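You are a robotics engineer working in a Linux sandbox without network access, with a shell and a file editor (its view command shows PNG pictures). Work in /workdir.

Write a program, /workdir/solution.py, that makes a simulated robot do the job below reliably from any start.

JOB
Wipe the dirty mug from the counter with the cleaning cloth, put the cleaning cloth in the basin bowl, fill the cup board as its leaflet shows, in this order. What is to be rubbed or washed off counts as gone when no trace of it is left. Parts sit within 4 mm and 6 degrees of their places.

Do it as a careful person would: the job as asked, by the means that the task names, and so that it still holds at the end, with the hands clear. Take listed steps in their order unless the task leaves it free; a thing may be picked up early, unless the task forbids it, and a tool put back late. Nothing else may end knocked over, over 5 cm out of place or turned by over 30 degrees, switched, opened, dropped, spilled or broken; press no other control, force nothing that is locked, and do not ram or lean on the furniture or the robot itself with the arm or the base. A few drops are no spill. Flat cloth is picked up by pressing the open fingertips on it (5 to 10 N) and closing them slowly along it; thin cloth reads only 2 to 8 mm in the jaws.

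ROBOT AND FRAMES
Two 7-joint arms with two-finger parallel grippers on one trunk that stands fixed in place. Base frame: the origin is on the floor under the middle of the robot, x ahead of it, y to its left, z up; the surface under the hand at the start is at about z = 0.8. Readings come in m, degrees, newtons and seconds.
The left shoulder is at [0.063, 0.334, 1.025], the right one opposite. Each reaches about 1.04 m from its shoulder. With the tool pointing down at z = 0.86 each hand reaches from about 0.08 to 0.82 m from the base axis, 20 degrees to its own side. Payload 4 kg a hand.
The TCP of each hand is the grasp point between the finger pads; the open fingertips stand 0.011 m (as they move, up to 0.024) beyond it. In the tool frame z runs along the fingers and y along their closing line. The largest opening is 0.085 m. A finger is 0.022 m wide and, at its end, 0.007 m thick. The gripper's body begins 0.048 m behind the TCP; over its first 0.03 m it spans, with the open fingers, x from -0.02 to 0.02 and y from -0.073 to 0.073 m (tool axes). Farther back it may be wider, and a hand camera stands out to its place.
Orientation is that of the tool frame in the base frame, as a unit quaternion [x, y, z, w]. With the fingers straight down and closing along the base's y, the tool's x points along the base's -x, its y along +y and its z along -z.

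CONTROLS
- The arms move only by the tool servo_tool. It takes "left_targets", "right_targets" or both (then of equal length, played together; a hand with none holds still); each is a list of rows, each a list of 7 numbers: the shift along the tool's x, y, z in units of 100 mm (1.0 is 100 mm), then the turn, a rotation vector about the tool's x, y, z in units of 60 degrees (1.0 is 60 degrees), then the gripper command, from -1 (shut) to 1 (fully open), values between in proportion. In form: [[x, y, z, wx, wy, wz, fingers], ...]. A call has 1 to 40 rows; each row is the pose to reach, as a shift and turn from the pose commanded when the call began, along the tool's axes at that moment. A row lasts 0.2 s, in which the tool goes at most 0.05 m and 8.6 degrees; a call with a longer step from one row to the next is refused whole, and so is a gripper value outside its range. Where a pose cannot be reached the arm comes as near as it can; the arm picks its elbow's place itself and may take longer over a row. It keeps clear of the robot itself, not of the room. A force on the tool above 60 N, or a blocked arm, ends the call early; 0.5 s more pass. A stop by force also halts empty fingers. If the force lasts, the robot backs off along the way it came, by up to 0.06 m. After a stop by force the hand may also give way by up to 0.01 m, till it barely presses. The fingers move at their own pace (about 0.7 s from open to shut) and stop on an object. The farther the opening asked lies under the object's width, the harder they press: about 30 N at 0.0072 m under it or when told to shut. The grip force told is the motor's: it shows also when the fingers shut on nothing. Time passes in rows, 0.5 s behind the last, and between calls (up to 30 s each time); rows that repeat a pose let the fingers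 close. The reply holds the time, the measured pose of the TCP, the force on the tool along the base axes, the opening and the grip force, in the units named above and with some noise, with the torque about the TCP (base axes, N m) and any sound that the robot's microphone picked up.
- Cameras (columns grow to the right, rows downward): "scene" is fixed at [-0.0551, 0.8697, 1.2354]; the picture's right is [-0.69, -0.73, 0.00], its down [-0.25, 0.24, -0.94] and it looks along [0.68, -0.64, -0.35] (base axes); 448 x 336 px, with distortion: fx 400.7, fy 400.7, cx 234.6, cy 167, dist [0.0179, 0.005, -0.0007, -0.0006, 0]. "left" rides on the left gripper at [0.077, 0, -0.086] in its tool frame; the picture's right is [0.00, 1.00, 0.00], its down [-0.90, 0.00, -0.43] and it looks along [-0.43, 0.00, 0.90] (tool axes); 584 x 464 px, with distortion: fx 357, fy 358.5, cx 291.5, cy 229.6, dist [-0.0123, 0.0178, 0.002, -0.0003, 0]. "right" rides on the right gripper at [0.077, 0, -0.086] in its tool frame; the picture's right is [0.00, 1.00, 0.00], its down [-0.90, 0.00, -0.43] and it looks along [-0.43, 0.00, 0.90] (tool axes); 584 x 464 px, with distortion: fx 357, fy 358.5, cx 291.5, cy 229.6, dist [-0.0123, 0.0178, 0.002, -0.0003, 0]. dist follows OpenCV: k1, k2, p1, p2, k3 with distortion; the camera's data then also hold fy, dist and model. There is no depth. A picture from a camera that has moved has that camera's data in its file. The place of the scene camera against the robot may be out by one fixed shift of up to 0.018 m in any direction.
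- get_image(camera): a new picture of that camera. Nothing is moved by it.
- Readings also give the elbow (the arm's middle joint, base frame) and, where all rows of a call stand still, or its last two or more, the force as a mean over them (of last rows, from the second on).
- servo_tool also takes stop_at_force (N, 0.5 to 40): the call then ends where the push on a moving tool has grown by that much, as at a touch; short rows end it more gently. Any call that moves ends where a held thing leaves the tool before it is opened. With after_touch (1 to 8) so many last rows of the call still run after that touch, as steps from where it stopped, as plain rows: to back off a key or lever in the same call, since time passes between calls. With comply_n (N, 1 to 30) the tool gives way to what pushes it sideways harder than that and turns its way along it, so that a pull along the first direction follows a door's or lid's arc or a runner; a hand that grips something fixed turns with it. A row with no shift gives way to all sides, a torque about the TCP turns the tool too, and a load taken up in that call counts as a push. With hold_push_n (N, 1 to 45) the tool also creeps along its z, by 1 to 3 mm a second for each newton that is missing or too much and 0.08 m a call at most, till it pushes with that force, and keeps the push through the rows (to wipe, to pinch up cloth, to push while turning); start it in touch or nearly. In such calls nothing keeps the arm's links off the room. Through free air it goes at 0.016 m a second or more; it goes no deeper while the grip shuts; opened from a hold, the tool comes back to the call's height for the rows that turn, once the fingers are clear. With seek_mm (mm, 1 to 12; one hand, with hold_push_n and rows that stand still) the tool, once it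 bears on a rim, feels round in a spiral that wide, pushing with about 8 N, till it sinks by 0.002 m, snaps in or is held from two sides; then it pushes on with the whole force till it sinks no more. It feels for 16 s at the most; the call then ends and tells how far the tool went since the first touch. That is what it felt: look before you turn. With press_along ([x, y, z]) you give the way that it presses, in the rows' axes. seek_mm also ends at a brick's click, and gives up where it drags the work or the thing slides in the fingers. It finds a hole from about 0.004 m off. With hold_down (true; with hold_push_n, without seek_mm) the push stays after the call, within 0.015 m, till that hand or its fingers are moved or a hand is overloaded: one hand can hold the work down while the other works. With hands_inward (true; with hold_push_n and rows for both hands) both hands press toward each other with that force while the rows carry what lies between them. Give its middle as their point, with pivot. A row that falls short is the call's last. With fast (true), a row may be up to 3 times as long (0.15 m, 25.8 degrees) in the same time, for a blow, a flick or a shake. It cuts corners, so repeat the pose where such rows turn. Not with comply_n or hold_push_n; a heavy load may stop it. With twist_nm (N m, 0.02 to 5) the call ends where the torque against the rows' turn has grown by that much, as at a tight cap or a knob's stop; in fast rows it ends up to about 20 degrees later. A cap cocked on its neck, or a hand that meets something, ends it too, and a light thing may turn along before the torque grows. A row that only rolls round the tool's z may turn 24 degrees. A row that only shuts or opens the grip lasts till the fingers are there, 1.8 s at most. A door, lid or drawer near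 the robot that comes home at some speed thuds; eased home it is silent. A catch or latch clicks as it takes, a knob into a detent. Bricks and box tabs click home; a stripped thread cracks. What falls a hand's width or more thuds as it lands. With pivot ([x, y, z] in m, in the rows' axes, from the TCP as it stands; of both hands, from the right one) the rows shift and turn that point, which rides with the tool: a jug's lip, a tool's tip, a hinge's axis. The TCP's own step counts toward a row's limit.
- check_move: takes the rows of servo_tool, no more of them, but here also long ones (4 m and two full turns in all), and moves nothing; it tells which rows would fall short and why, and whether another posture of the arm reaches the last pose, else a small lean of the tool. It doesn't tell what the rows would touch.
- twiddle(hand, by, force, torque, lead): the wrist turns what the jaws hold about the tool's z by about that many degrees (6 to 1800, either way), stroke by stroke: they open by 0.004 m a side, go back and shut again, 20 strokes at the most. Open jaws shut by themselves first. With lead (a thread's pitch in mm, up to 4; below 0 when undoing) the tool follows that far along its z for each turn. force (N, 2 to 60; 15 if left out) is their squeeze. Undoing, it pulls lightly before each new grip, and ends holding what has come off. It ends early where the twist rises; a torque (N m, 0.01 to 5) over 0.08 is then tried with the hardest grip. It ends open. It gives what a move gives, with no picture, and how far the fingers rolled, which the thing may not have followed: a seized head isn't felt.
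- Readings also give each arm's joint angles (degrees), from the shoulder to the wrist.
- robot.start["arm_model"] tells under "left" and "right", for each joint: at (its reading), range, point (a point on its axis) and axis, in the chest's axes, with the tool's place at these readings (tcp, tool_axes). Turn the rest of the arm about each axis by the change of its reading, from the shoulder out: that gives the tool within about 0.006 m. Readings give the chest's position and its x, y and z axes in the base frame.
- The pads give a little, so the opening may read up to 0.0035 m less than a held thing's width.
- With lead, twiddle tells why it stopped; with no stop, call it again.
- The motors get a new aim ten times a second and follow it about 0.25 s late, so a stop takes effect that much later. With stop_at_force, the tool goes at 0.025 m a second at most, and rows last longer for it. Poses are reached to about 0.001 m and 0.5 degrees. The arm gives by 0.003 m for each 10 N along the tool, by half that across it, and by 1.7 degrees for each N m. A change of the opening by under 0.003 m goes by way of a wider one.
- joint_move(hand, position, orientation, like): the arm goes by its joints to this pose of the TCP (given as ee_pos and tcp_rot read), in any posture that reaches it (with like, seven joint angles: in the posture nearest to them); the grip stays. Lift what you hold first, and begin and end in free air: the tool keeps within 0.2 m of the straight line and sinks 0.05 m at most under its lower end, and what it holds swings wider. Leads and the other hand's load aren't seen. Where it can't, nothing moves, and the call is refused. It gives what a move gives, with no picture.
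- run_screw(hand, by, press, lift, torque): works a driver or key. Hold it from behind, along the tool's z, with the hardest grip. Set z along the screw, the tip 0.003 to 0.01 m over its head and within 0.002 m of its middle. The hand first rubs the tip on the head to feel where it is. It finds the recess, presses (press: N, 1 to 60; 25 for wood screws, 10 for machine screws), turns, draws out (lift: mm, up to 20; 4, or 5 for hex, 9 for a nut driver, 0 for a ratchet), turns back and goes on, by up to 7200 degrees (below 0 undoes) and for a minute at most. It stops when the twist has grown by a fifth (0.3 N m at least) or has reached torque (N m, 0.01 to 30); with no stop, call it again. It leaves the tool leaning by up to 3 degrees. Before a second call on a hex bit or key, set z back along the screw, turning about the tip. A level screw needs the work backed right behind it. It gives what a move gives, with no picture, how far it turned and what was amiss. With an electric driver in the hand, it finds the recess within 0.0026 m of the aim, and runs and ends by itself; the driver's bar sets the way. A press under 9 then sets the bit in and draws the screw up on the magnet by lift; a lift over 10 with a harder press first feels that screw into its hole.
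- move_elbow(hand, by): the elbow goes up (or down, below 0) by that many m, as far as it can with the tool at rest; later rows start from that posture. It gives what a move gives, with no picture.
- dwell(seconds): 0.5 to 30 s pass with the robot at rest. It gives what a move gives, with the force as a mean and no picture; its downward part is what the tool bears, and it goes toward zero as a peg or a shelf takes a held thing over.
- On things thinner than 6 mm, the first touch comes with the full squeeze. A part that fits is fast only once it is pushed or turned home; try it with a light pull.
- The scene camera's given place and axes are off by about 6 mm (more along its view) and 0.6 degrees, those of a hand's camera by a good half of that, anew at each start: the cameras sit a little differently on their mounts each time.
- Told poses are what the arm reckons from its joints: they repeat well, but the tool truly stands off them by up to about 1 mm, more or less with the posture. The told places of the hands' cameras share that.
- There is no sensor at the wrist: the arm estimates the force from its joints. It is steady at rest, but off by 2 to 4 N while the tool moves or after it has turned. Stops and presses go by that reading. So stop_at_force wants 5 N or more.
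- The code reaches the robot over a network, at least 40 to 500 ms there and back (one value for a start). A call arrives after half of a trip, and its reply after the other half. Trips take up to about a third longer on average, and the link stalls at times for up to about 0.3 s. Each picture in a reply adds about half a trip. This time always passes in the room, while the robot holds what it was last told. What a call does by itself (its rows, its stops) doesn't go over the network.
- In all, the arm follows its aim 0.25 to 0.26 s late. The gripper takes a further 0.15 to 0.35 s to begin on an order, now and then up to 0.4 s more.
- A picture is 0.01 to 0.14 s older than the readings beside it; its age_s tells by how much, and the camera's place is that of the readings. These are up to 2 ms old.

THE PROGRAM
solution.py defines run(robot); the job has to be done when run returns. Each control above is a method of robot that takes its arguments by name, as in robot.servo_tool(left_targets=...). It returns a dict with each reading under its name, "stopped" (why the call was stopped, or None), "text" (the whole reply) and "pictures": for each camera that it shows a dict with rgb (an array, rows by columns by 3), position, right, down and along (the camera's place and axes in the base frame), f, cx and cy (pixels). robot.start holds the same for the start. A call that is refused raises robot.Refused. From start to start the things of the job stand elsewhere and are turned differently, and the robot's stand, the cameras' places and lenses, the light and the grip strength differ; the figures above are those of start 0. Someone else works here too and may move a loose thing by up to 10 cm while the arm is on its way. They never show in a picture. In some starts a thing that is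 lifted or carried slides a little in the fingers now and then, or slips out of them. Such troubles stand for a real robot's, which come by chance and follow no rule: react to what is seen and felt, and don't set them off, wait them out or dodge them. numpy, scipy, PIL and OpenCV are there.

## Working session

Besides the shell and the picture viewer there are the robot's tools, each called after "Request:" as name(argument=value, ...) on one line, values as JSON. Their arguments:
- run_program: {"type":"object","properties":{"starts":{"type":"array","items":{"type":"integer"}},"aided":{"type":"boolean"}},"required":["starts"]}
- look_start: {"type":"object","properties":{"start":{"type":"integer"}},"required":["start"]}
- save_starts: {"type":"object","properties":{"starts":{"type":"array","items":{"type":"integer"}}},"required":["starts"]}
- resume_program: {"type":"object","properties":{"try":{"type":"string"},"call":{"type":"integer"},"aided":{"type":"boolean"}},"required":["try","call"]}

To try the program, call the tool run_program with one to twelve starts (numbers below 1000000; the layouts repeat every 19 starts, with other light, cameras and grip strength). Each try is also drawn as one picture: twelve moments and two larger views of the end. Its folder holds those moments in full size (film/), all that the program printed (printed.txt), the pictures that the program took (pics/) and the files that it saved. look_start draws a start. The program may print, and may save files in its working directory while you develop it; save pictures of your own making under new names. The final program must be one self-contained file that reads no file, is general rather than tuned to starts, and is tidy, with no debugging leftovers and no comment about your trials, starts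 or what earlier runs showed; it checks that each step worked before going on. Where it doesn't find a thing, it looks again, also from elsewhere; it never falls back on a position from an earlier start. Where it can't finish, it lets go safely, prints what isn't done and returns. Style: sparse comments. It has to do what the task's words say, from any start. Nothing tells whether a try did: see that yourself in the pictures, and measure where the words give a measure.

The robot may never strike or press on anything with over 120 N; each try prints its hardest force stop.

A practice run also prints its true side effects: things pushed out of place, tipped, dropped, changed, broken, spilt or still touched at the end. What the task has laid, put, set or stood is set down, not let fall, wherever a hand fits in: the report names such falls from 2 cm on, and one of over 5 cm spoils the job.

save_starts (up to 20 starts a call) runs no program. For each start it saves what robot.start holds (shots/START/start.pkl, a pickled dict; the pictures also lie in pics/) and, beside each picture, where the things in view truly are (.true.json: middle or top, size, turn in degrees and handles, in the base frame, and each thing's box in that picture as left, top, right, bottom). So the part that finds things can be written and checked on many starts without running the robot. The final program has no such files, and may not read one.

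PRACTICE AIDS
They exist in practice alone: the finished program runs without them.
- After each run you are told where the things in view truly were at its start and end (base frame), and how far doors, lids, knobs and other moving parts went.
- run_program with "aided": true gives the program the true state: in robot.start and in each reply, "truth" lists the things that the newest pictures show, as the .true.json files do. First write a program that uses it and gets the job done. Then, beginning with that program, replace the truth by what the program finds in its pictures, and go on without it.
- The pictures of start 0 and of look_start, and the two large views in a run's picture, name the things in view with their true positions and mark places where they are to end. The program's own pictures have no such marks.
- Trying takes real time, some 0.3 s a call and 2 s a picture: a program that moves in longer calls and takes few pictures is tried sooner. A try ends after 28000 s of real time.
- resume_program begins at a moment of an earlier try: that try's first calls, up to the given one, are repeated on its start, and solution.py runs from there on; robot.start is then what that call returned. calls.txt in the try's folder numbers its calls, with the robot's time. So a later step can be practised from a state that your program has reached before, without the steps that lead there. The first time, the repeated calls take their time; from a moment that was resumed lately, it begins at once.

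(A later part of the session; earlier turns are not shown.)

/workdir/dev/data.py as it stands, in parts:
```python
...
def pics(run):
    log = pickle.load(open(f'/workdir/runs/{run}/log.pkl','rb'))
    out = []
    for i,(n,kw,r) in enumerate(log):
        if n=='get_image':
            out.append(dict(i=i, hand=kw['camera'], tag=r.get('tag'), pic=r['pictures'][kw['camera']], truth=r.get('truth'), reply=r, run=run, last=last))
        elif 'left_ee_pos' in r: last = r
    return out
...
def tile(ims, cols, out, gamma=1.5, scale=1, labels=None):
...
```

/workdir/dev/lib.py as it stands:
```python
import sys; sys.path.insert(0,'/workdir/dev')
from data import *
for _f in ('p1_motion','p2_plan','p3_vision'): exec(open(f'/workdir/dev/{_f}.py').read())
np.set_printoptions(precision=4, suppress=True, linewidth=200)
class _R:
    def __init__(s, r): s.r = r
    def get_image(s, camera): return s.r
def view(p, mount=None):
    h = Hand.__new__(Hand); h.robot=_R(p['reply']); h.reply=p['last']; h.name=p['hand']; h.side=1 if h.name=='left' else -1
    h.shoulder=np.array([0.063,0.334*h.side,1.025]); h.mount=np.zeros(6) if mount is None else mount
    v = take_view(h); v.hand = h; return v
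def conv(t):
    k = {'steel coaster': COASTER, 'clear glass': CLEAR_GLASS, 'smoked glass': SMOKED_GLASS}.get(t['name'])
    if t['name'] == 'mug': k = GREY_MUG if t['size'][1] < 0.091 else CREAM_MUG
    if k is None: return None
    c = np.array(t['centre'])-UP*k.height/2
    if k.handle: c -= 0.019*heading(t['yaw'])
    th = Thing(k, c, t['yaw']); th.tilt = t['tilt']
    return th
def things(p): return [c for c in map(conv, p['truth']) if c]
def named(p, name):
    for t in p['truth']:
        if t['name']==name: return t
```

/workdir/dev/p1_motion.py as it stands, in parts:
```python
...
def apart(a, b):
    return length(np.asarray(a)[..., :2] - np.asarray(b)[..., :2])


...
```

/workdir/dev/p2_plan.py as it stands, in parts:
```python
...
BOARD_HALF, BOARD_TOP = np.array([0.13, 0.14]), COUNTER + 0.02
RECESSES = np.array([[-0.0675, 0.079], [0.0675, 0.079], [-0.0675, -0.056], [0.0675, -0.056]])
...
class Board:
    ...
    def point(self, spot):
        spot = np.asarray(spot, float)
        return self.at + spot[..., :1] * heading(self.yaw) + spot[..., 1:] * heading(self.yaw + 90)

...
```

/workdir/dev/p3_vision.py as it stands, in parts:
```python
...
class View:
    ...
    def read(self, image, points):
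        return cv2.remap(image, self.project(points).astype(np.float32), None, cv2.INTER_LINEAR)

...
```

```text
truly, at the start (base frame, m): cleaning cloth middle [0.735, -0.432, 0.815], its own corners [[0.678, -0.424, 0.822], [0.762, -0.446, 0.834], [0.795, -0.363, 0.804], [0.715, -0.357, 0.813]], 41% lying open; mug middle [0.412, -0.222, 0.844], turned 17.0 degrees; basin bowl top [0.845, -0.05, 0.828], turned -90.0 degrees; cup board middle [0.626, 0.309, 0.81], turned -78.0 degrees; steel coaster middle [0.346, 0.08, 0.812], turned -1.0 degrees; mug middle [0.44, -0.086, 0.844], turned 169.0 degrees; steel coaster middle [0.348, 0.194, 0.812], turned -1.0 degrees; steel coaster middle [0.35, 0.308, 0.812], turned -1.0 degrees; clear glass middle [0.414, -0.345, 0.843], turned -76.0 degrees; steel coaster middle [0.352, 0.422, 0.812], turned -1.0 degrees; smoked glass middle [0.483, -0.472, 0.844], turned 31.0 degrees; towel middle [0.647, -0.064, 0.841], its own corners [[0.559, 0.123, 0.809], [0.519, -0.238, 0.809], [0.756, -0.245, 0.834], [0.756, 0.119, 0.832]], 45% lying open; long tray middle [0.349, 0.251, 0.804], turned -91.0 degrees
truly, at the end (base frame, m): cleaning cloth middle [0.837, -0.121, 0.848], its own corners [[0.831, -0.153, 0.832], [0.846, -0.112, 0.831], [0.889, -0.134, 0.831], [0.787, -0.08, 0.831]], 27% lying open; mug middle [0.716, 0.274, 0.865], turned -80.0 degrees; basin bowl top [0.845, -0.05, 0.828], turned -90.0 degrees; cup board middle [0.627, 0.34, 0.81], turned -78.0 degrees; steel coaster middle [0.558, 0.396, 0.822], turned -1.0 degrees; mug middle [0.69, 0.408, 0.866], turned -80.0 degrees; steel coaster middle [0.586, 0.263, 0.822], turned -1.0 degrees; steel coaster middle [0.69, 0.424, 0.822], turned -1.0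 degrees; clear glass middle [0.558, 0.398, 0.861], turned -69.0 degrees; steel coaster middle [0.718, 0.29, 0.822], turned 3.0 degrees; smoked glass middle [0.586, 0.263, 0.862], turned 37.0 degrees; hairbrush middle [0.626, 0.563, 0.82], turned -42.0 degrees; top right vanity drawer middle [0.5, -0.504, 0.678], slid to 0.0 (shut 0.0, open 0.465)
truly, parts that move: top right vanity drawer slides from 0 (shut) to 465 (open) mm: 0 at the start, 0 to 0 on the way, 0 at the end; tap lever turns from 0 (shut) to 24 (open) degrees: -0 at the start, -0 to -0 on the way, -0 at the end; tap heat collar turns from -45 (shut) to 45 (open) degrees: -33 at the start, -33 to -33 on the way, -33 at the end; pop-up plug slides from 0 (shut) to 11 (open) mm: -0 at the start, -0 to -0 on the way, -0 at the end; dish soap pump slides from 0 (shut) to 14 (open) mm: -0 at the start, -0 to -0 on the way, -0 at the end; top left vanity drawer slides from 0 (shut) to 465 (open) mm: 0 at the start, 0 to 0 on the way, 0 at the end; hand wash pump slides from 0 (shut) to 14 (open) mm: -0 at the start, -0 to -0 on the way, -0 at the end; second left vanity drawer slides from 0 (shut) to 465 (open) mm: 0 at the start, 0 to 0 on the way, 0 at the end
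                                                                                                                                                                                                                                                                                                                                                                                                                                                                                                                                                                                                                                                                                                                                                                                                                                                                                                                                                                                                                                                                                                                                                                                                                                                                                                                                                                                                                                                                                                                                                                                                                                                                                                                                                                                                                                                                                                                                                                                                                                                                                                                                                                                                                                                                                                                                                                                                                                                                                                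                                                                                                  .

start 6: the program ran to its end; ended at 487 s after 226 calls; force stops 0; side effects: none; picture: runs/012_start6/film.png
truly, at the start (base frame, m): cleaning cloth middle [0.785, -0.482, 0.815], its own corners [[0.728, -0.474, 0.822], [0.812, -0.496, 0.834], [0.845, -0.413, 0.804], [0.765, -0.407, 0.813]], 41% lying open; mug middle [0.439, -0.354, 0.844], turned 12.0 degrees; basin bowl top [0.895, -0.1, 0.828], turned -90.0 degrees; cup board middle [0.69, 0.261, 0.81], turned -75.0 degrees; steel coaster middle [0.397, -0.002, 0.812], turned 1.0 degrees; mug middle [0.448, -0.143, 0.844], turned -175.0 degrees; steel coaster middle [0.395, 0.112, 0.812], turned 1.0 degrees; steel coaster middle [0.392, 0.226, 0.812], turned 1.0 degrees; clear glass middle [0.454, -0.48, 0.843], turned -47.0 degrees; steel coaster middle [0.376, 0.35, 0.812], turned 108.0 degrees; smoked glass middle [0.579, -0.412, 0.844], turned -72.0 degrees; long tray middle [0.393, 0.169, 0.804], turned -89.0 degrees; towel middle [0.697, -0.114, 0.841], its own corners [[0.609, 0.073, 0.809], [0.569, -0.288, 0.809], [0.806, -0.295, 0.834], [0.806, 0.069, 0.832]], 45% lying open
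truly, at the end (base frame, m): cleaning cloth middle [0.785, -0.482, 0.815], its own corners [[0.728, -0.474, 0.822], [0.812, -0.496, 0.834], [0.845, -0.413, 0.804], [0.765, -0.407, 0.813]], 41% lying open; mug middle [0.472, -0.316, 0.844], turned 63.0 degrees; basin bowl top [0.895, -0.1, 0.828], turned -90.0 degrees; cup board middle [0.69, 0.261, 0.81], turned -75.0 degrees; steel coaster middle [0.397, -0.002, 0.812], turned 1.0 degrees; mug middle [0.448, -0.143, 0.844], turned -175.0 degrees; steel coaster middle [0.395, 0.112, 0.812], turned 1.0 degrees; steel coaster middle [0.392, 0.226, 0.812], turned 1.0 degrees; clear glass middle [0.454, -0.48, 0.843], turned -47.0 degrees; steel coaster middle [0.376, 0.35, 0.812], turned 108.0 degrees; smoked glass middle [0.579, -0.412, 0.844], turned -72.0 degrees; hairbrush middle [0.676, 0.513, 0.82], turned -42.0 degrees
truly, parts that move: tap lever turns from 0 (shut) to 24 (open) degrees: -0 at the start, -0 to -0 on the way, -0 at the end; pop-up plug slides from 0 (shut) to 11 (open) mm: -0 at the start, -0 to -0 on the way, -0 at the end; tap heat collar turns from -45 (shut) to 45 (open) degrees: -33 at the start, -33 to -33 on the way, -33 at the end; dish soap pump slides from 0 (shut) to 14 (open) mm: -0 at the start, -0 to -0 on the way, -0 at the end; top right vanity drawer slides from 0 (shut) to 465 (open) mm: 0 at the start, 0 to 0 on the way, 0 at the end; top left vanity drawer slides from 0 (shut) to 465 (open) mm: 0 at the start, 0 to 0 on the way, 0 at the end; second right vanity drawer slides from 0 (shut) to 465 (open) mm: 0 at the start, 0 to 0 on the way, 0 at the end
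                                                                                                                                                                                                                                                                                                                                                                                                                                                                                                                                                                                                                                                                                                                                                                                                                                                                                                                                                                                                                                                                                                                                                                                                                                                                                                                                                                                                                                                                                                                                                                                                                                                                                                                                                                                                                                                                                                                                                                                                                                                                                                                                                                                                                                                                                                                                                                                                                                                                                                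                                                                                                  .

start 11: the program ran to its end; ended at 1026 s after 501 calls; force stops 0; side effects: none; picture: runs/012_start11/film.png
truly, at the start (base frame, m): cleaning cloth middle [0.735, -0.332, 0.815], its own corners [[0.678, -0.324, 0.822], [0.762, -0.346, 0.834], [0.795, -0.263, 0.804], [0.715, -0.257, 0.813]], 41% lying open; mug middle [0.409, -0.174, 0.844], turned -103.0 degrees; basin bowl top [0.845, 0.05, 0.828], turned -90.0 degrees; cup board middle [0.639, 0.423, 0.81], turned -79.0 degrees; steel coaster middle [0.366, 0.189, 0.812], turned 3.0 degrees; mug middle [0.391, -0.018, 0.844], turned -21.0 degrees; steel coaster middle [0.36, 0.303, 0.812], turned 3.0 degrees; steel coaster middle [0.355, 0.416, 0.812], turned 3.0 degrees; clear glass middle [0.357, -0.345, 0.843], turned 67.0 degrees; steel coaster middle [0.349, 0.53, 0.812], turned 3.0 degrees; smoked glass middle [0.529, -0.34, 0.844], turned -43.0 degrees; towel middle [0.647, 0.036, 0.841], its own corners [[0.559, 0.223, 0.809], [0.519, -0.138, 0.809], [0.756, -0.145, 0.834], [0.756, 0.219, 0.832]], 45% lying open
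truly, at the end (base frame, m): cleaning cloth middle [0.855, -0.042, 0.846], its own corners [[0.799, -0.061, 0.831], [0.901, -0.037, 0.83], [0.899, -0.026, 0.856], [0.825, 0.014, 0.831]], 25% lying open; mug middle [0.729, 0.369, 0.864], turned -80.0 degrees; basin bowl top [0.845, 0.05, 0.828], turned -90.0 degrees; cup board middle [0.638, 0.435, 0.81], turned -79.0 degrees; steel coaster middle [0.57, 0.49, 0.822], turned 3.0 degrees; mug middle [0.703, 0.503, 0.865], turned -76.0 degrees; steel coaster middle [0.597, 0.357, 0.822], turned -1.0 degrees; steel coaster middle [0.703, 0.519, 0.822], turned 27.0 degrees; clear glass middle [0.568, 0.493, 0.861], turned 55.0 degrees; steel coaster middle [0.729, 0.385, 0.822], turned 2.0 degrees; smoked glass middle [0.598, 0.358, 0.862], turned -45.0 degrees; hairbrush middle [0.626, 0.663, 0.82], turned -42.0 degrees; long tray middle [0.357, 0.36, 0.804], turned -87.0 degrees
truly, parts that move: top left vanity drawer slides from 0 (shut) to 465 (open) mm: 0 at the start, 0 to 0 on the way, 0 at the end; tap lever turns from 0 (shut) to 24 (open) degrees: -0 at the start, -0 to -0 on the way, -0 at the end; tap heat collar turns from -45 (shut) to 45 (open) degrees: -33 at the start, -33 to -33 on the way, -33 at the end; dish soap pump slides from 0 (shut) to 14 (open) mm: -0 at the start, -0 to -0 on the way, -0 at the end; top right vanity drawer slides from 0 (shut) to 465 (open) mm: 0 at the start, 0 to 0 on the way, 0 at the end; pop-up plug slides from 0 (shut) to 11 (open) mm: -0 at the start, -0 to -0 on the way, -0 at the end; second right vanity drawer slides from 0 (shut) to 465 (open) mm: 0 at the start, 0 to 0 on the way, 0 at the end; hand wash pump slides from 0 (shut) to 14 (open) mm: -0 at the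 start, -0 to -0 on the way, -0 at the end
                                                                                                                                                                                                                                                                                                                                                                                                                                                                                                                                                                                                                                                                                                                                                                                                                                                                                                                                                                                                                                                                                                                                                                                                                                                                                                                                                                                                                                                                                                                                                                                                                                                                                                                                                                                                                                                                                                                                                                                                                                                                                                                                                                                                                                                                                                                                                                                                                                                     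                                                                                                                                             .

start 14: the program ran to its end; ended at 1022 s after 511 calls; force stops 0; side effects: none; picture: runs/012_start14/film.png
truly, at the start (base frame, m): cleaning cloth middle [0.735, -0.382, 0.815], its own corners [[0.678, -0.374, 0.822], [0.762, -0.396, 0.834], [0.796, -0.313, 0.804], [0.715, -0.307, 0.813]], 41% lying open; mug middle [0.347, -0.206, 0.844], turned -172.0 degrees; basin bowl top [0.845, 0.0, 0.828], turned -90.0 degrees; cup board middle [0.682, 0.381, 0.81], turned -87.0 degrees; steel coaster middle [0.468, -0.017, 0.808], turned 172.0 degrees; mug middle [0.306, -0.03, 0.844], turned -137.0 degrees; steel coaster middle [0.436, 0.201, 0.812], turned -142.0 degrees; steel coaster middle [0.432, 0.416, 0.812], turned -1.0 degrees; clear glass middle [0.341, -0.379, 0.843], turned 141.0 degrees; steel coaster middle [0.433, 0.53, 0.812], turned -1.0 degrees; smoked glass middle [0.513, -0.289, 0.844], turned -87.0 degrees; towel middle [0.647, -0.014, 0.841], its own corners [[0.559, 0.173, 0.809], [0.519, -0.188, 0.809], [0.756, -0.195, 0.834], [0.756, 0.169, 0.832]], 45% lying open
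truly, at the end (base frame, m): cleaning cloth middle [0.846, -0.099, 0.849], its own corners [[0.807, -0.099, 0.831], [0.857, -0.075, 0.83], [0.892, -0.093, 0.832], [0.837, -0.046, 0.83]], 25% lying open; mug middle [0.761, 0.326, 0.862], turned -86.0 degrees; cup board middle [0.681, 0.403, 0.81], turned -86.0 degrees; steel coaster middle [0.62, 0.467, 0.822], turned 170.0 degrees; mug middle [0.754, 0.463, 0.865], turned -87.0 degrees; steel coaster middle [0.629, 0.331, 0.822], turned -144.0 degrees; steel coaster middle [0.755, 0.477, 0.822], turned 3.0 degrees; clear glass middle [0.619, 0.471, 0.861], turned 128.0 degrees; steel coaster middle [0.764, 0.341, 0.822], turned -3.0 degrees; smoked glass middle [0.626, 0.333, 0.862], turned -69.0 degrees; hairbrush middle [0.626, 0.613, 0.82], turned -42.0 degrees; long tray middle [0.431, 0.359, 0.804], turned -91.0 degrees
truly, parts that move: tap lever turns from 0 (shut) to 24 (open) degrees: -0 at the start, -0 to -0 on the way, -0 at the end; tap heat collar turns from -45 (shut) to 45 (open) degrees: -33 at the start, -33 to -33 on the way, -33 at the end; top right vanity drawer slides from 0 (shut) to 465 (open) mm: 0 at the start, 0 to 0 on the way, 0 at the end; top left vanity drawer slides from 0 (shut) to 465 (open) mm: 0 at the start, 0 to 0 on the way, 0 at the end; pop-up plug slides from 0 (shut) to 11 (open) mm: -0 at the start, -0 to -0 on the way, -0 at the end; second left vanity drawer slides from 0 (shut) to 465 (open) mm: 0 at the start, 0 to 0 on the way, 0 at the end; third left vanity drawer slides from 0 (shut) to 465 (open) mm: 0 at the start, 0 to 0 on the way, 0 at the end
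                                                                                                                                                                                                                                                                                                                                                                                                                                                                                                                                                                                                                                                                                                                                                                                                                                                                                                                                                                                                                                                                                                                                                                                                                                                                                                                                                                                                                                                                                                                                                                                                                                                                                                                                                                                                                                                                                                                                                                                                                                                                                                                                                                                                                                                                                                                                                                                                                                                                                                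                                                                                                  .

start 16: the program ran to its end; ended at 472 s after 144 calls; force stops 0; side effects: grey cloth is still touched; picture: runs/012_start16/film.png
truly, at the start (base frame, m): cleaning cloth middle [0.785, -0.382, 0.815], its own corners [[0.728, -0.374, 0.822], [0.812, -0.396, 0.834], [0.845, -0.313, 0.804], [0.765, -0.307, 0.813]], 41% lying open; mug middle [0.352, -0.321, 0.844], turned 107.0 degrees; basin bowl top [0.895, 0.0, 0.828], turned -90.0 degrees; cup board middle [0.701, 0.37, 0.81], turned -83.0 degrees; steel coaster middle [0.414, 0.12, 0.812], turned -5.0 degrees; mug middle [0.48, -0.046, 0.844], turned -97.0 degrees; steel coaster middle [0.424, 0.233, 0.812], turned -5.0 degrees; steel coaster middle [0.434, 0.347, 0.812], turned -5.0 degrees; clear glass middle [0.56, -0.449, 0.843], turned 137.0 degrees; steel coaster middle [0.444, 0.46, 0.812], turned -5.0 degrees; smoked glass middle [0.579, -0.288, 0.844], turned -178.0 degrees; towel middle [0.697, -0.014, 0.841], its own corners [[0.609, 0.173, 0.809], [0.569, -0.188, 0.809], [0.806, -0.195, 0.834], [0.806, 0.169, 0.832]], 45% lying open; long tray middle [0.429, 0.29, 0.804], turned -95.0 degrees
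truly, at the end (base frame, m): cleaning cloth middle [0.45, -0.581, 1.015], its own corners [[0.413, -0.594, 0.905], [0.496, -0.568, 0.909], [0.469, -0.628, 0.993], [0.428, -0.544, 0.982]], 16% lying open; mug middle [0.361, -0.332, 0.844], turned 58.0 degrees; basin bowl top [0.895, 0.0, 0.828], turned -90.0 degrees; cup board middle [0.701, 0.37, 0.81], turned -83.0 degrees; steel coaster middle [0.414, 0.12, 0.812], turned -5.0 degrees; mug middle [0.48, -0.046, 0.844], turned -97.0 degrees; steel coaster middle [0.424, 0.233, 0.812], turned -5.0 degrees; steel coaster middle [0.434, 0.347, 0.812], turned -5.0 degrees; clear glass middle [0.56, -0.449, 0.843], turned 137.0 degrees; steel coaster middle [0.444, 0.46, 0.812], turned -5.0 degrees; smoked glass middle [0.579, -0.288, 0.844], turned -178.0 degrees; hairbrush middle [0.676, 0.613, 0.82], turned -42.0 degrees; long tray middle [0.429, 0.29, 0.804], turned -95.0 degrees
truly, parts that move: tap lever turns from 0 (shut) to 24 (open) degrees: -0 at the start, -0 to -0 on the way, -0 at the end; pop-up plug slides from 0 (shut) to 11 (open) mm: -0 at the start, -0 to -0 on the way, -0 at the end; dish soap pump slides from 0 (shut) to 14 (open) mm: -0 at the start, -0 to -0 on the way, -0 at the end; top right vanity drawer slides from 0 (shut) to 465 (open) mm: 0 at the start, 0 to 0 on the way, 0 at the end; top left vanity drawer slides from 0 (shut) to 465 (open) mm: 0 at the start, 0 to 0 on the way, 0 at the end; tap heat collar turns from -45 (shut) to 45 (open) degrees: -33 at the start, -33 to -33 on the way, -33 at the end; second right vanity drawer slides from 0 (shut) to 465 (open) mm: 0 at the start, 0 to 0 on the way, 0 at the end; hand wash pump slides from 0 (shut) to 14 (open) mm: -0 at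 the start, -0 to -0 on the way, -0 at the end
                                                                                                                                                                                                                                                                                                                                                                                                                                                                                                                                                                                                                                                                                                                                                                                                                                                                                                                                                                                                                                                                                                                                                                                                                                                                                                                                                                                                                                                                                                                                                                                                                                                                                                                                                                                                                                                                                                                                                                                                                                                                                                                                                                                                                                                                                                                                                                                                                                                 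                                                                                                                                                 .

start 9: the program ran to its end; ended at 1210 s after 592 calls; force stops 0; side effects: none; picture: runs/012_start9/film.png
truly, at the start (base frame, m): cleaning cloth middle [0.785, -0.482, 0.815], its own corners [[0.728, -0.474, 0.822], [0.812, -0.496, 0.834], [0.845, -0.413, 0.804], [0.765, -0.407, 0.813]], 41% lying open; mug middle [0.408, -0.304, 0.844], turned 83.0 degrees; basin bowl top [0.895, -0.1, 0.828], turned -90.0 degrees; cup board middle [0.711, 0.274, 0.81], turned -91.0 degrees; steel coaster middle [0.468, 0.029, 0.812], turned -3.0 degrees; mug middle [0.472, -0.146, 0.844], turned -89.0 degrees; steel coaster middle [0.474, 0.143, 0.812], turned -3.0 degrees; steel coaster middle [0.481, 0.257, 0.812], turned -3.0 degrees; clear glass middle [0.454, -0.485, 0.843], turned -26.0 degrees; steel coaster middle [0.487, 0.37, 0.812], turned -3.0 degrees; smoked glass middle [0.573, -0.496, 0.844], turned -172.0 degrees; towel middle [0.697, -0.114, 0.841], its own corners [[0.609, 0.073, 0.809], [0.569, -0.288, 0.809], [0.806, -0.295, 0.834], [0.806, 0.069, 0.832]], 45% lying open; long tray middle [0.477, 0.2, 0.804], turned -93.0 degrees
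truly, at the end (base frame, m): cleaning cloth middle [0.897, -0.186, 0.847], its own corners [[0.848, -0.241, 0.831], [0.933, -0.151, 0.831], [0.948, -0.239, 0.831], [0.896, -0.149, 0.834]], 32% lying open; mug middle [0.779, 0.221, 0.862], turned -95.0 degrees; cup board middle [0.706, 0.31, 0.81], turned -92.0 degrees; steel coaster middle [0.649, 0.245, 0.822], turned -4.0 degrees; mug middle [0.785, 0.363, 0.865], turned -93.0 degrees; steel coaster middle [0.652, 0.379, 0.822], turned -3.0 degrees; steel coaster middle [0.783, 0.239, 0.822], turned -7.0 degrees; clear glass middle [0.65, 0.38, 0.861], turned -41.0 degrees; steel coaster middle [0.787, 0.377, 0.822], turned -6.0 degrees; smoked glass middle [0.648, 0.244, 0.862], turned -165.0 degrees; hairbrush middle [0.676, 0.513, 0.82], turned -42.0 degrees
truly, parts that move: tap lever turns from 0 (shut) to 24 (open) degrees: -0 at the start, -0 to -0 on the way, -0 at the end; pop-up plug slides from 0 (shut) to 11 (open) mm: -0 at the start, -0 to -0 on the way, -0 at the end; tap heat collar turns from -45 (shut) to 45 (open) degrees: -33 at the start, -33 to -33 on the way, -33 at the end; top left vanity drawer slides from 0 (shut) to 465 (open) mm: 0 at the start, 0 to 0 on the way, 0 at the end; second left vanity drawer slides from 0 (shut) to 465 (open) mm: 0 at the start, 0 to 0 on the way, 0 at the end; third left vanity drawer slides from 0 (shut) to 465 (open) mm: 0 at the start, 0 to 0 on the way, 0 at the end
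                                                                                                                                                                                                                                                                                                                                                                                                                                                                                                                                                                                                                                                                                                                                                                                                                                                                                                                                                                                                                                                                                                                                                                                                                                                                                                                                                                                                                                                                                                                                                                                                                                                                                                                                                                                                                                                                                                                                                                                                                                                                                                                                                                                                                                                                                                                                                                                                                                                                                                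                                                                                                  .
```

```bash
cd /workdir; tail -c 1500 runs/012_start3/printed.txt; ls runs/012_start3; cat runs/012_start3/calls.txt | tail -3; for s in 0 5 6 9 11 14 16; do echo == $s; grep -E "^(Trouble|Giving|Done|wall|Traceback|DBG stains)" runs/012_start$s/printed.txt | cut -c1-170; done; free -m
```

```text
  
#17 pic left survey/calibrate
DBG board Board(at=array([0.5837, 0.4352, 0.82  ]), yaw=93.03545471271224) 82.39566806662828
#18 t42.8 l [0.5419, 0.4067, 1.0139] F [-0.2, 1.4, 2.9] gap 0.0853 0.1 q [-39, 27, -29, 85, -5, 67, 77] travel  
#19 pic left survey/calibrate
#20 t46.1 l [0.5579, 0.4266, 0.9345] F [-0.3, 1.0, 4.4] gap 0.0853 0.0 q [-13, 22, -2, 104, 1, 36, 0] travel  
#21 pic left survey/calibrate
#22 t49.4 l [0.5589, 0.4588, 1.0144] F [-0.2, 0.5, 3.4] gap 0.0853 0.1 q [11, 27, 25, 81, 6, 68, -76] travel  
#23 pic left survey/calibrate
DBG cal Board(at=array([0.5858, 0.4337, 0.82  ]), yaw=94.3870099130358) [ 0.0005 -0.0006 -0.004  -0.0015 -0.0037  0.0223] [(Board(at=array([0.5858, 0.4336, 0.82  ]), yaw=94.32698034637029), 107.22232050370775), (Board(at=array([0.5856, 0.4336, 0.82  ]), yaw=94.38772471245302), 81.63005232241005), (Board(at=array([0.5858, 0.4338, 0.82  ]), yaw=94.48517968581875), 93.37639662183821)]
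#24 t62.9 l [0.3522, 0.5282, 1.0941] F [-0.5, 0.3, 4.0] gap 0.0853 0.0 q [1, -7, 41, 106, -8, 66, 43] travel  
#25 pic left survey
#26 t65.4 l [0.352, 0.3081, 1.0938] F [-0.9, 2.2, 3.4] gap 0.0853 0.0 q [6, -16, 0, 113, 2, 64, -7] travel  
#27 pic left survey
#28 t67.9 l [0.3522, 0.0881, 1.0945] F [-0.7, 0.6, 4.5] gap 0.0853 0.2 q [17, 1, -34, 99, 16, 69, -55] travel  
#29 pic left survey
#30 t70.8 l [0.6315, 0.2208, 1.0533] F [-0.3, 1.3, 2.9] gap 0.0853 0.0 q [-13, 17, -25, 99, 1, 27, 11] travel  
#31 pic left survey
DBG bowl [0.796 0.051 0.828] 0.45451576
calls.txt
film
film.png
pics
printed.txt
solution.py
29 68.1 s get_image
30 70.8 s servo_tool
31 71.0 s get_image
== 0
DBG stains [1.0, 0.02080148]
DBG stains [1.0, 0.02080148, 0.0204714]
Trouble: the coaster has been moved
Done.
wall 2693                                                                                                                                                                 
== 5
DBG stains [1.0, 0.11497738]
DBG stains [1.0, 0.11497738, 0.109800026]
Done.
wall 2287                                                                                                                                                                 
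== 6
Trouble: the grey mug has been moved
Trouble: the left hand stopped short (out of reach)
Trouble: the left hand stopped short (out of reach)
Trouble: the left hand stopped short (out of reach)
Giving up, as the left hand stopped short (out of reach). Not done: wipe the dirty mug; put the cleaning cloth in the basin bowl; fill the cup board; take the hands clear
wall 856                                                                                                                                                                  
== 9
Trouble: a coaster is not to be seen
DBG stains [1.0, -0.0042101955]
DBG stains [1.0, -0.0042101955, -0.030134]
Done.
wall 3529                                                                                                                                                                 
== 11
DBG stains [1.0, 0.109900065]
DBG stains [1.0, 0.109900065, 0.13566265]
DBG stains [1.0, 0.109900065, 0.13566265, 0.103232495]
Trouble: the clear glass doesn't come to sit in its place
Done.
wall 3224                                                                                                                                                                 
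== 14
DBG stains [1.0, 0.10311421]
DBG stains [1.0, 0.10311421, 0.11284062]
Done.
wall 2944                                                                                                                                                                 
== 16
Trouble: the left hand stopped short (out of reach)
Trouble: the left hand stopped short (out of reach)
Trouble: the left hand stopped short (out of reach)
Trouble: the left hand stopped short (out of reach)
Giving up, as the left hand stopped short (out of reach). Not done: wipe the dirty mug; put the cleaning cloth in the basin bowl; fill the cup board; take the hands clear
wall 2455                                                                                                                                                                 
               total        used        free      shared  buff/cache   available
Mem:            3984         341        3654          13         209        3642
Swap:              0           0           0
```

View /workdir/runs/012_start0/film.png

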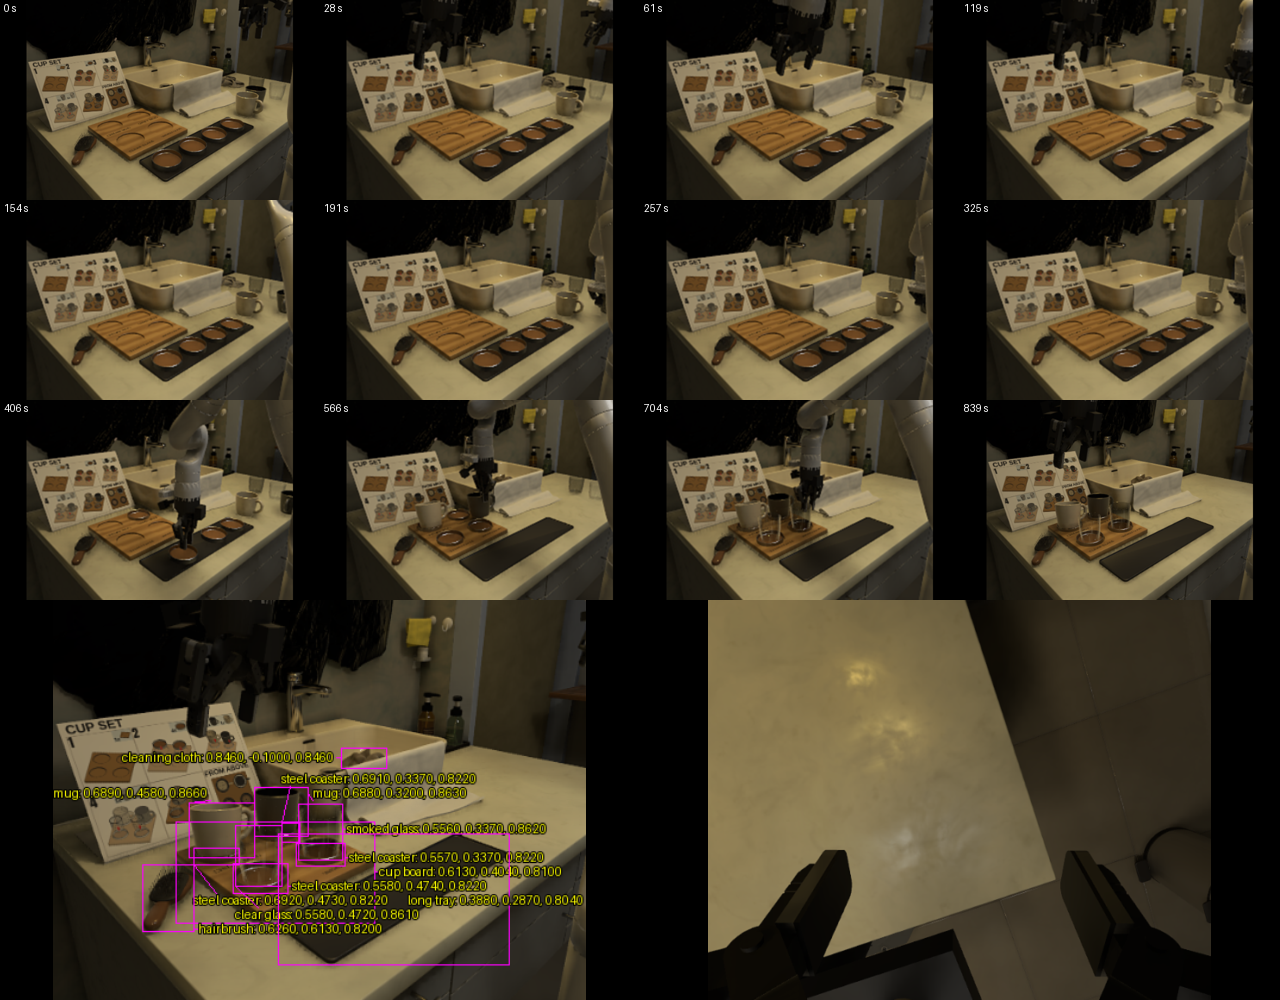

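```bash
cd /workdir && cat > dev/audit.py <<'E'
"""per carry: estimate error before, tilt while held, offset and tilt after"""
exec(open('/workdir/dev/lib.py').read())
import re
def audit(run, only=None):
    P = {p['i']: p for p in pics(run)}; last=None; out=[]
    for line in open(f'/workdir/runs/{run}/printed.txt'):
        m = re.match(r'#(\d+) pic', line)
        if m: last = P[int(m[1])]
        m = re.match(r'DBG locate (\D+) \[(.*?)\] (\S+) (\S+)', line)
        if m:
            est = np.array(m[2].split(), float); T = [t for t in things(last) if t.kind.name == m[1]]
            if not T: print('   none in view', m[1], m[3]); continue
            t = min(T, key=lambda t: apart(t.at, est)); loc = (t, est, float(m[3]), last)
        m = re.match(r'DBG carry (\D+) (left|right) (\S+) \[(.*?)\] \[(.*?)\]', line)
        if m: take, put = np.array(m[4].split(), float), np.array(m[5].split(), float); cur = f"{m[1]:12} {m[2][0]} yaw {take[3]:4.0f}>{put[3]:4.0f} t{take[4]:2.0f} c{take[5]:4.1f} esterr {np.round((loc[1]-loc[0].at)[:2]*1000,1)} tilt0 {loc[0].tilt}"; out.append(cur)
        if line.startswith('DBG   held'):
            T=[t for t in things(last) if t.kind is loc[0].kind]
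            if T: t=min(T,key=lambda t: apart(t.at, last['last']['left_ee_pos'])); out[-1] += f" heldtilt {t.tilt} ev {float(line.split()[-1]):.0f}"
        m = re.match(r'DBG RESULT (\D+) \[(.*?)\] (\S+)', line)
        if m:
            t = loc[0]; b = named(loc[3], 'cup board'); B = Board(np.array([*b['centre'][:2], BOARD_TOP]), b['yaw'])
            off = min(((t.at-B.point(r))[:2] for r in RECESSES), key=length)
            s = f" | #{loc[3]['i']} seen {np.array(m[2].split(), float)[:2].round(1)} true {np.round(off*1000,1)} z {t.at[2]:.4f} tilt {t.tilt}"
            if out and '|' not in out[-1]: out[-1] += s
            else: out.append(f"{m[1]:12} recheck"+s)
    print('==', run); print('\n'.join(o for o in out if not only or only in o))
if __name__ == '__main__':
    for r in sys.argv[2:]: audit(r, sys.argv[1] if sys.argv[1] != '-' else None)
E
python3 dev/audit.py - 012_start0 012_start5 012_start11
```

```text
== 012_start0
grey mug     r yaw  114> -62 t 0 c 0.5 esterr [-0.   1.2] tilt0 0
grey mug     l yaw  -61> -62 t 0 c-0.5 esterr [1.9 1.9] tilt0 0
grey mug     l yaw  -66> -70 t 0 c-0.5 esterr [1.4 1.4] tilt0 0
coaster      l yaw   22>  22 t 0 c-0.0 esterr [-0.7  0.1] tilt0 0 heldtilt 0 ev 14 | #147 seen [ 1.4 -0.5] true [1.  0.5] z 0.8135 tilt 0
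coaster      l yaw   15>  15 t 0 c-0.0 esterr [1.3 0.6] tilt0 0
coaster      l yaw   15>  15 t 0 c-0.0 esterr [-0.3  0.8] tilt0 0 heldtilt 0 ev 10 | #178 seen [0.9 0.8] true [0.  1.5] z 0.8135 tilt 0
coaster      l yaw  -15> -15 t 0 c-0.0 esterr [2.  0.4] tilt0 0 heldtilt 0 ev 13 | #193 seen [ 0.4 -0.7] true [0.  0.5] z 0.8135 tilt 0
coaster      l yaw  -38> -38 t 0 c-0.0 esterr [1.2 0.5] tilt0 0 heldtilt 0 ev 10 | #208 seen [0.2 1. ] true [1.  2.5] z 0.8135 tilt 0
cream mug    l yaw  -40>  53 t 0 c 2.0 esterr [0.3 1.4] tilt0 0 heldtilt 9 ev 19 | #222 seen [ 0.2 -0.2] true [-3.3  5.4] z 0.8210 tilt 14
cream mug    l yaw  -38> -45 t 0 c-2.0 esterr [ 4.5 -4.3] tilt0 14 heldtilt 14 ev 12 | #235 seen [ 1.7 -1. ] true [-6.   2.5] z 0.8240 tilt 16
grey mug     l yaw  -85>  90 t 0 c 0.5 esterr [2.5 2.1] tilt0 0 heldtilt 8 ev 7 | #250 seen [ 3.2 -0.6] true [-4.   1.5] z 0.8235 tilt 13
grey mug     l yaw  -45> -45 t 0 c-0.5 esterr [ 7.3 -1.3] tilt0 13 heldtilt 13 ev 16 | #263 seen [ 2.1 -3.5] true [-5.7  0.5] z 0.8235 tilt 13
grey mug     l yaw   48>  52 t 0 c 0.5 esterr [ 7.7 -3.4] tilt0 13 heldtilt 9 ev 11 | #276 seen [-3.5  4.2] true [-3.7  5.4] z 0.8185 tilt 0
grey mug     l yaw  -52> -45 t 0 c-0.5 esterr [0.2 0.2] tilt0 0 heldtilt 7 ev 10 | #289 seen [-1.6 -1.9] true [-2.7 -1.5] z 0.8185 tilt 0
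clear glass  l yaw  -15> -15 t 8 c-4.5 esterr [1.4 0.8] tilt0 0 heldtilt 0 ev 7 | #304 seen [1.8 0.3] true [1.  0.5] z 0.8185 tilt 0
smoked glass l yaw  -75> -75 t27 c 4.0 esterr [1.7 1.2] tilt0 0 heldtilt 4 ev 16 | #319 seen [-2.4 -2.7] true [-3.  -1.5] z 0.8185 tilt 0
smoked glass l yaw   -0>  -0 t 0 c 4.0 esterr [0.6 0.7] tilt0 0 heldtilt 1 ev 9 | #332 seen [-0.3 -0.7] true [-1.   0.5] z 0.8185 tilt 0
cream mug    recheck | #334 seen [ 1.7 -2.6] true [-6.   2.5] z 0.8240 tilt 15
cream mug    l yaw   52>  53 t 0 c 2.0 esterr [ 8.1 -2.2] tilt0 15 heldtilt 9 ev 19 | #347 seen [ 1.6 -2.2] true [-5.7  2.5] z 0.8230 tilt 14
cream mug    l yaw   52>  53 t 0 c 2.0 esterr [ 7.7 -1.4] tilt0 14 heldtilt 9 ev 19 | #360 seen [ 1.8 -2.2] true [-4.7  3.5] z 0.8230 tilt 14
cream mug    l yaw   52>  53 t 0 c 2.0 esterr [ 7.  -2.5] tilt0 14 heldtilt 9 ev 19 | #373 seen [ 0.9 -2.4] true [-4.7  4.5] z 0.8220 tilt 13
cream mug    l yaw   52>  53 t 0 c 2.0 esterr [ 6.4 -3.7] tilt0 13 heldtilt 8 ev 20 | #386 seen [ 2.2 -2.2] true [-3.   5.5] z 0.8220 tilt 13
grey mug     recheck | #388 seen [-2.1 -2. ] true [-2.7 -1.5] z 0.8185 tilt 0
grey mug     l yaw   44>  45 t 0 c 0.5 esterr [0.5 0.4] tilt0 0 heldtilt 6 ev 9 | #401 seen [-1.  -0.8] true [-4.   2.5] z 0.8195 tilt 6
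clear glass  recheck | #403 seen [ 0.9 -0.6] true [1.  0.5] z 0.8185 tilt 0
== 012_start5
grey mug     r yaw   17>  75 t 0 c 0.5 esterr [-0.9  1.6] tilt0 0
coaster      l yaw   15>  15 t 0 c-0.0 esterr [0.2 0.5] tilt0 0 heldtilt 2 ev 21 | #126 seen [ 1.2 -0.4] true [ 0.7 -0.4] z 0.8135 tilt 0
coaster      l yaw   -8>  -8 t 0 c-0.0 esterr [0.3 0.4] tilt0 0 heldtilt 0 ev 7 | #143 seen [0.5 0.7] true [0.8 0.6] z 0.8135 tilt 0
coaster      l yaw  -22> -22 t 0 c-0.0 esterr [0.5 0.4] tilt0 0 heldtilt 0 ev 5 | #158 seen [ 0.2 -0.4] true [-0.3  0.7] z 0.8135 tilt 0
coaster      l yaw  -45> -45 t 0 c-0.0 esterr [0.3 0.4] tilt0 0 heldtilt 1 ev 4 | #173 seen [-0.3  0.8] true [-0.2  1.6] z 0.8135 tilt 0
cream mug    l yaw  -48>  65 t 0 c 2.0 esterr [-1.1  0.3] tilt0 0 heldtilt 9 ev 20 | #188 seen [2.1 0.1] true [-3.5  4.3] z 0.8220 tilt 12
grey mug     l yaw -120>  87 t 0 c 0.5 esterr [0.9 2.1] tilt0 0 heldtilt 7 ev 9 | #203 seen [ 1.7 -5.3] true [-4.9  0.3] z 0.8225 tilt 14
grey mug     l yaw  -64> -63 t 0 c-0.5 esterr [ 5.9 -5.7] tilt0 14 heldtilt 12 ev 18 | #216 seen [-0.3 -1.4] true [-5.6  2.5] z 0.8215 tilt 13
grey mug     l yaw  -60> -55 t 0 c-0.5 esterr [ 4.7 -3.3] tilt0 13 heldtilt 13 ev 19 | #229 seen [-0.4 -1.4] true [-5.6  2.3] z 0.8215 tilt 13
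clear glass  l yaw  -45> -45 t20 c-4.5 esterr [0.7 0.3] tilt0 0 heldtilt 0 ev 8 | #244 seen [2.  0.3] true [1.8 1.6] z 0.8185 tilt 0
smoked glass r yaw  -15> -15 t 0 c 4.0 esterr [-1.6  2.2] tilt0 0
smoked glass l yaw  -45> -45 t 0 c 4.0 esterr [-0.4  1.6] tilt0 0 heldtilt 1 ev 10 | #273 seen [-0.2 -0. ] true [-0.3  0.7] z 0.8185 tilt 0
cream mug    recheck | #275 seen [1.4 0.1] true [-3.5  4.3] z 0.8220 tilt 12
grey mug     recheck | #277 seen [-0.8 -1.6] true [-5.6  2.3] z 0.8215 tilt 13
clear glass  recheck | #279 seen [2.6 0.5] true [1.8 1.6] z 0.8185 tilt 0
clear glass  l yaw    8>   8 t 0 c-4.5 esterr [0.2 0.3] tilt0 0 heldtilt 1 ev 5 | #292 seen [0.4 2.6] true [-0.2  2.6] z 0.8185 tilt 0
clear glass  l yaw    8>   8 t 0 c-4.5 esterr [-0.1  1.3] tilt0 0 heldtilt 1 ev 5 | #305 seen [0.7 3.3] true [-0.2  2.6] z 0.8185 tilt 0
clear glass  l yaw    8>   8 t 0 c-4.5 esterr [0.2 1.9] tilt0 0 heldtilt 2 ev 5 | #318 seen [0.7 3. ] true [-0.2  3.6] z 0.8185 tilt 0
clear glass  l yaw    8>   8 t 0 c-4.5 esterr [0.2 0.8] tilt0 0 heldtilt 2 ev 6 | #331 seen [0.5 3.5] true [-0.2  2.6] z 0.8185 tilt 0
clear glass  l yaw    8>   8 t 0 c-4.5 esterr [0.  2.2] tilt0 0 heldtilt 2 ev 5 | #344 seen [1.  3.2] true [-0.2  3.6] z 0.8185 tilt 0
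== 012_start11
grey mug     r yaw  -43> 110 t 0 c 0.5 esterr [ 0.3 -2.4] tilt0 0
coaster      l yaw   45>  45 t 0 c-0.0 esterr [-0.7  1.2] tilt0 0 heldtilt 0 ev 9 | #141 seen [0.2 0.2] true [0.6 1.2] z 0.8135 tilt 0
coaster      l yaw   22>  45 t 0 c-0.0 esterr [0.1 0.8] tilt0 0 heldtilt 0 ev 13 | #156 seen [0.7 0.3] true [0.3 0.7] z 0.8135 tilt 0
coaster      l yaw   -8>  -8 t 0 c-0.0 esterr [-1.3 -1. ] tilt0 0 heldtilt 0 ev 10 | #173 seen [ 0.  -1.1] true [ 2.1 -1.1] z 0.8135 tilt 0
coaster      l yaw  -22> -22 t 0 c 0.0 esterr [0.9 0. ] tilt0 0 heldtilt 0 ev 9 | #188 seen [-0.2 -0. ] true [-0.1 -0.6] z 0.8135 tilt 0
cream mug    l yaw  -20> -77 t 0 c-2.0 esterr [1.1 0.3] tilt0 0 heldtilt 9 ev 11 | #202 seen [-2.  -1.5] true [-7.3  2.5] z 0.8230 tilt 17
cream mug    l yaw   87>  87 t 0 c 2.0 esterr [ 4.7 -2.7] tilt0 17 heldtilt 10 ev 25 | #215 seen [-0.4 -1.3] true [-5.6  5. ] z 0.8210 tilt 15
grey mug     l yaw -112> 110 t 8 c 0.5 esterr [0.4 1.6] tilt0 0 heldtilt 6 ev 23 | #231 seen [-3.6 -1.1] true [-2.7  0.9] z 0.8185 tilt 0
grey mug     l yaw   71>  73 t 0 c 0.5 esterr [-0.5 -0.1] tilt0 0 heldtilt 8 ev 10 | #244 seen [ 1.8 -3.3] true [-4.1  2.8] z 0.8205 tilt 14
grey mug     l yaw   78>  80 t 0 c 0.5 esterr [ 5.9 -4.6] tilt0 14 heldtilt 9 ev 11 | #257 seen [ 1.6 -0.7] true [-2.7  5.4] z 0.8205 tilt 12
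grey mug     l yaw  -66> -70 t 0 c-0.5 esterr [ 4.3 -4.8] tilt0 12 heldtilt 13 ev 16 | #270 seen [-0. -3.] true [-5.7  4.9] z 0.8215 tilt 14
smoked glass l yaw  -38> -38 t27 c-4.0 esterr [-0.2  0.4] tilt0 0 heldtilt 1 ev 5 | #285 seen [ 1.  -0.3] true [ 2.1 -0.1] z 0.8185 tilt 0
clear glass  l yaw  -38> -38 t14 c-4.5 esterr [0.6 0.7] tilt0 0 heldtilt 1 ev 7 | #300 seen [-0.5  2.4] true [-1.1  2.4] z 0.8185 tilt 0
clear glass  l yaw   15>  15 t 0 c-4.5 esterr [-0.5  1. ] tilt0 0 heldtilt 1 ev 7 | #313 seen [-0.2  4.2] true [-1.1  3.4] z 0.8185 tilt 0
clear glass  l yaw   15>  15 t 0 c-4.5 esterr [-0.3  1.8] tilt0 0 heldtilt 1 ev 7 | #326 seen [-1.9  3.9] true [-2.1  3.4] z 0.8185 tilt 0
clear glass  l yaw   15>  15 t 0 c-4.5 esterr [-1.   1.6] tilt0 0 heldtilt 1 ev 6 | #339 seen [-0.3  4.1] true [-1.1  3.4] z 0.8185 tilt 0
clear glass  l yaw   15>  15 t 0 c-4.5 esterr [-0.4  1.8] tilt0 0 heldtilt 1 ev 7 | #352 seen [-1.3  3.9] true [-1.1  3.4] z 0.8185 tilt 0
clear glass  l yaw   15>  15 t 0 c-4.5 esterr [-1.2  1.5] tilt0 0 heldtilt 1 ev 6 | #365 seen [-1.7  3.8] true [-1.1  3.4] z 0.8185 tilt 0
clear glass  l yaw   15>  15 t 0 c-4.5 esterr [-1.8  1.4] tilt0 0 heldtilt 1 ev 7 | #378 seen [-2.   3.7] true [-2.1  3.4] z 0.8185 tilt 0
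clear glass  l yaw   15>  15 t 0 c-4.5 esterr [-0.8  1.4] tilt0 0 heldtilt 1 ev 7 | #401 seen [-0.3  3.5] true [-1.1  3.4] z 0.8185 tilt 0
clear glass  l yaw   15>  15 t 0 c-4.5 esterr [-0.5  0.9] tilt0 0 heldtilt 1 ev 8 | #414 seen [-2.2  1.1] true [-2.1  1.4] z 0.8185 tilt 0
clear glass  l yaw   15>  15 t 0 c-4.5 esterr [-1.2  0.8] tilt0 0 heldtilt 1 ev 7 | #427 seen [-2.1  2.2] true [-2.1  2.4] z 0.8185 tilt 0
clear glass  l yaw   15>  15 t 0 c-4.5 esterr [-1.1  1.3] tilt0 0 heldtilt 1 ev 7 | #440 seen [-0.9  3. ] true [-1.1  2.4] z 0.8185 tilt 0
clear glass  l yaw   15>  15 t 0 c-4.5 esterr [-0.8  1.8] tilt0 0 heldtilt 1 ev 8 | #453 seen [-1.7  2.9] true [-2.1  2.4] z 0.8185 tilt 0
cream mug    recheck | #455 seen [ 0.8 -1.9] true [-4.3  5.1] z 0.8210 tilt 15
grey mug     recheck | #459 seen [2.7 1.1] true [-4.7  4.9] z 0.8215 tilt 13
grey mug     l yaw   62>  65 t 0 c 0.5 esterr [ 6.7 -2.9] tilt0 13 heldtilt 7 ev 9 | #472 seen [ 1.9 -1.8] true [-3.   3.4] z 0.8205 tilt 12
grey mug     l yaw   70>  65 t 0 c 0.5 esterr [ 4.5 -4.3] tilt0 12 heldtilt 8 ev 8 | #485 seen [ 1.1 -2.2] true [-3.4  4.8] z 0.8205 tilt 12
grey mug     l yaw   64>  65 t 0 c 0.5 esterr [ 4.3 -5.7] tilt0 12 heldtilt 8 ev 8 | #498 seen [ 0.1 -2.9] true [-2.7  3.9] z 0.8205 tilt 11
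smoked glass recheck | #500 seen [ 1.2 -0.3] true [ 2.1 -0.1] z 0.8185 tilt 0
```

```bash
cd /workdir && sed -n 1,200p dev/aided.py | grep -n -i -E "taper|bite|depth|def |cant" | head -50; python3 - <<'E'
exec(open('/workdir/dev/lib.py').read())
P={p['i']:p for p in pics('012_start0')}
print([t for t in P[222]['truth'] if t['name']=='mug'])
ks=[i for i in P if 209<=i<=236]; print([(i,P[i]['tag']) for i in ks])
tile([P[i]['pic']['rgb'] for i in ks[:6]],3,'/tmp/a.png',scale=0.8,labels=ks)
E
```

```text
3:def run(robot):
6:    def conv(t):
14:    def board(tr):
18:    def shot(hand, tag, thing=None):
29:    def travel(hand, goal, *more):
37:    def look(hand, thing, tag):
48:    def carry(hand, thing, foot, yaw):
56:        travel(hand, shifted(plan.take, UP*(thing.kind.bite+0.015)), PINCH_OPENING)
73:    def park(hand): travel(hand, pose_at([0.38, hand.side*0.52, 1.08], hand.side*20, 10))
86:    def see_board():
[{'name': 'mug', 'centre': [0.292, -0.185, 0.844], 'size': [0.128, 0.09, 0.087], 'yaw': 94.0, 'tilt': 0, 'foot_top_z': [0.8, 0.887]}, {'name': 'mug', 'centre': [0.691, 0.458, 0.865], 'size': [0.13, 0.092, 0.088], 'yaw': -83.0, 'tilt': 14, 'foot_top_z': [0.803, 0.928]}]
[(210, 'place_on_board/locate'), (212, 'place_on_board/carry'), (217, 'place_on_board/carry'), (222, 'place_on_board/locate'), (224, 'place_on_board/carry'), (229, 'place_on_board/carry'), (235, 'place_on_board/locate')]
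```

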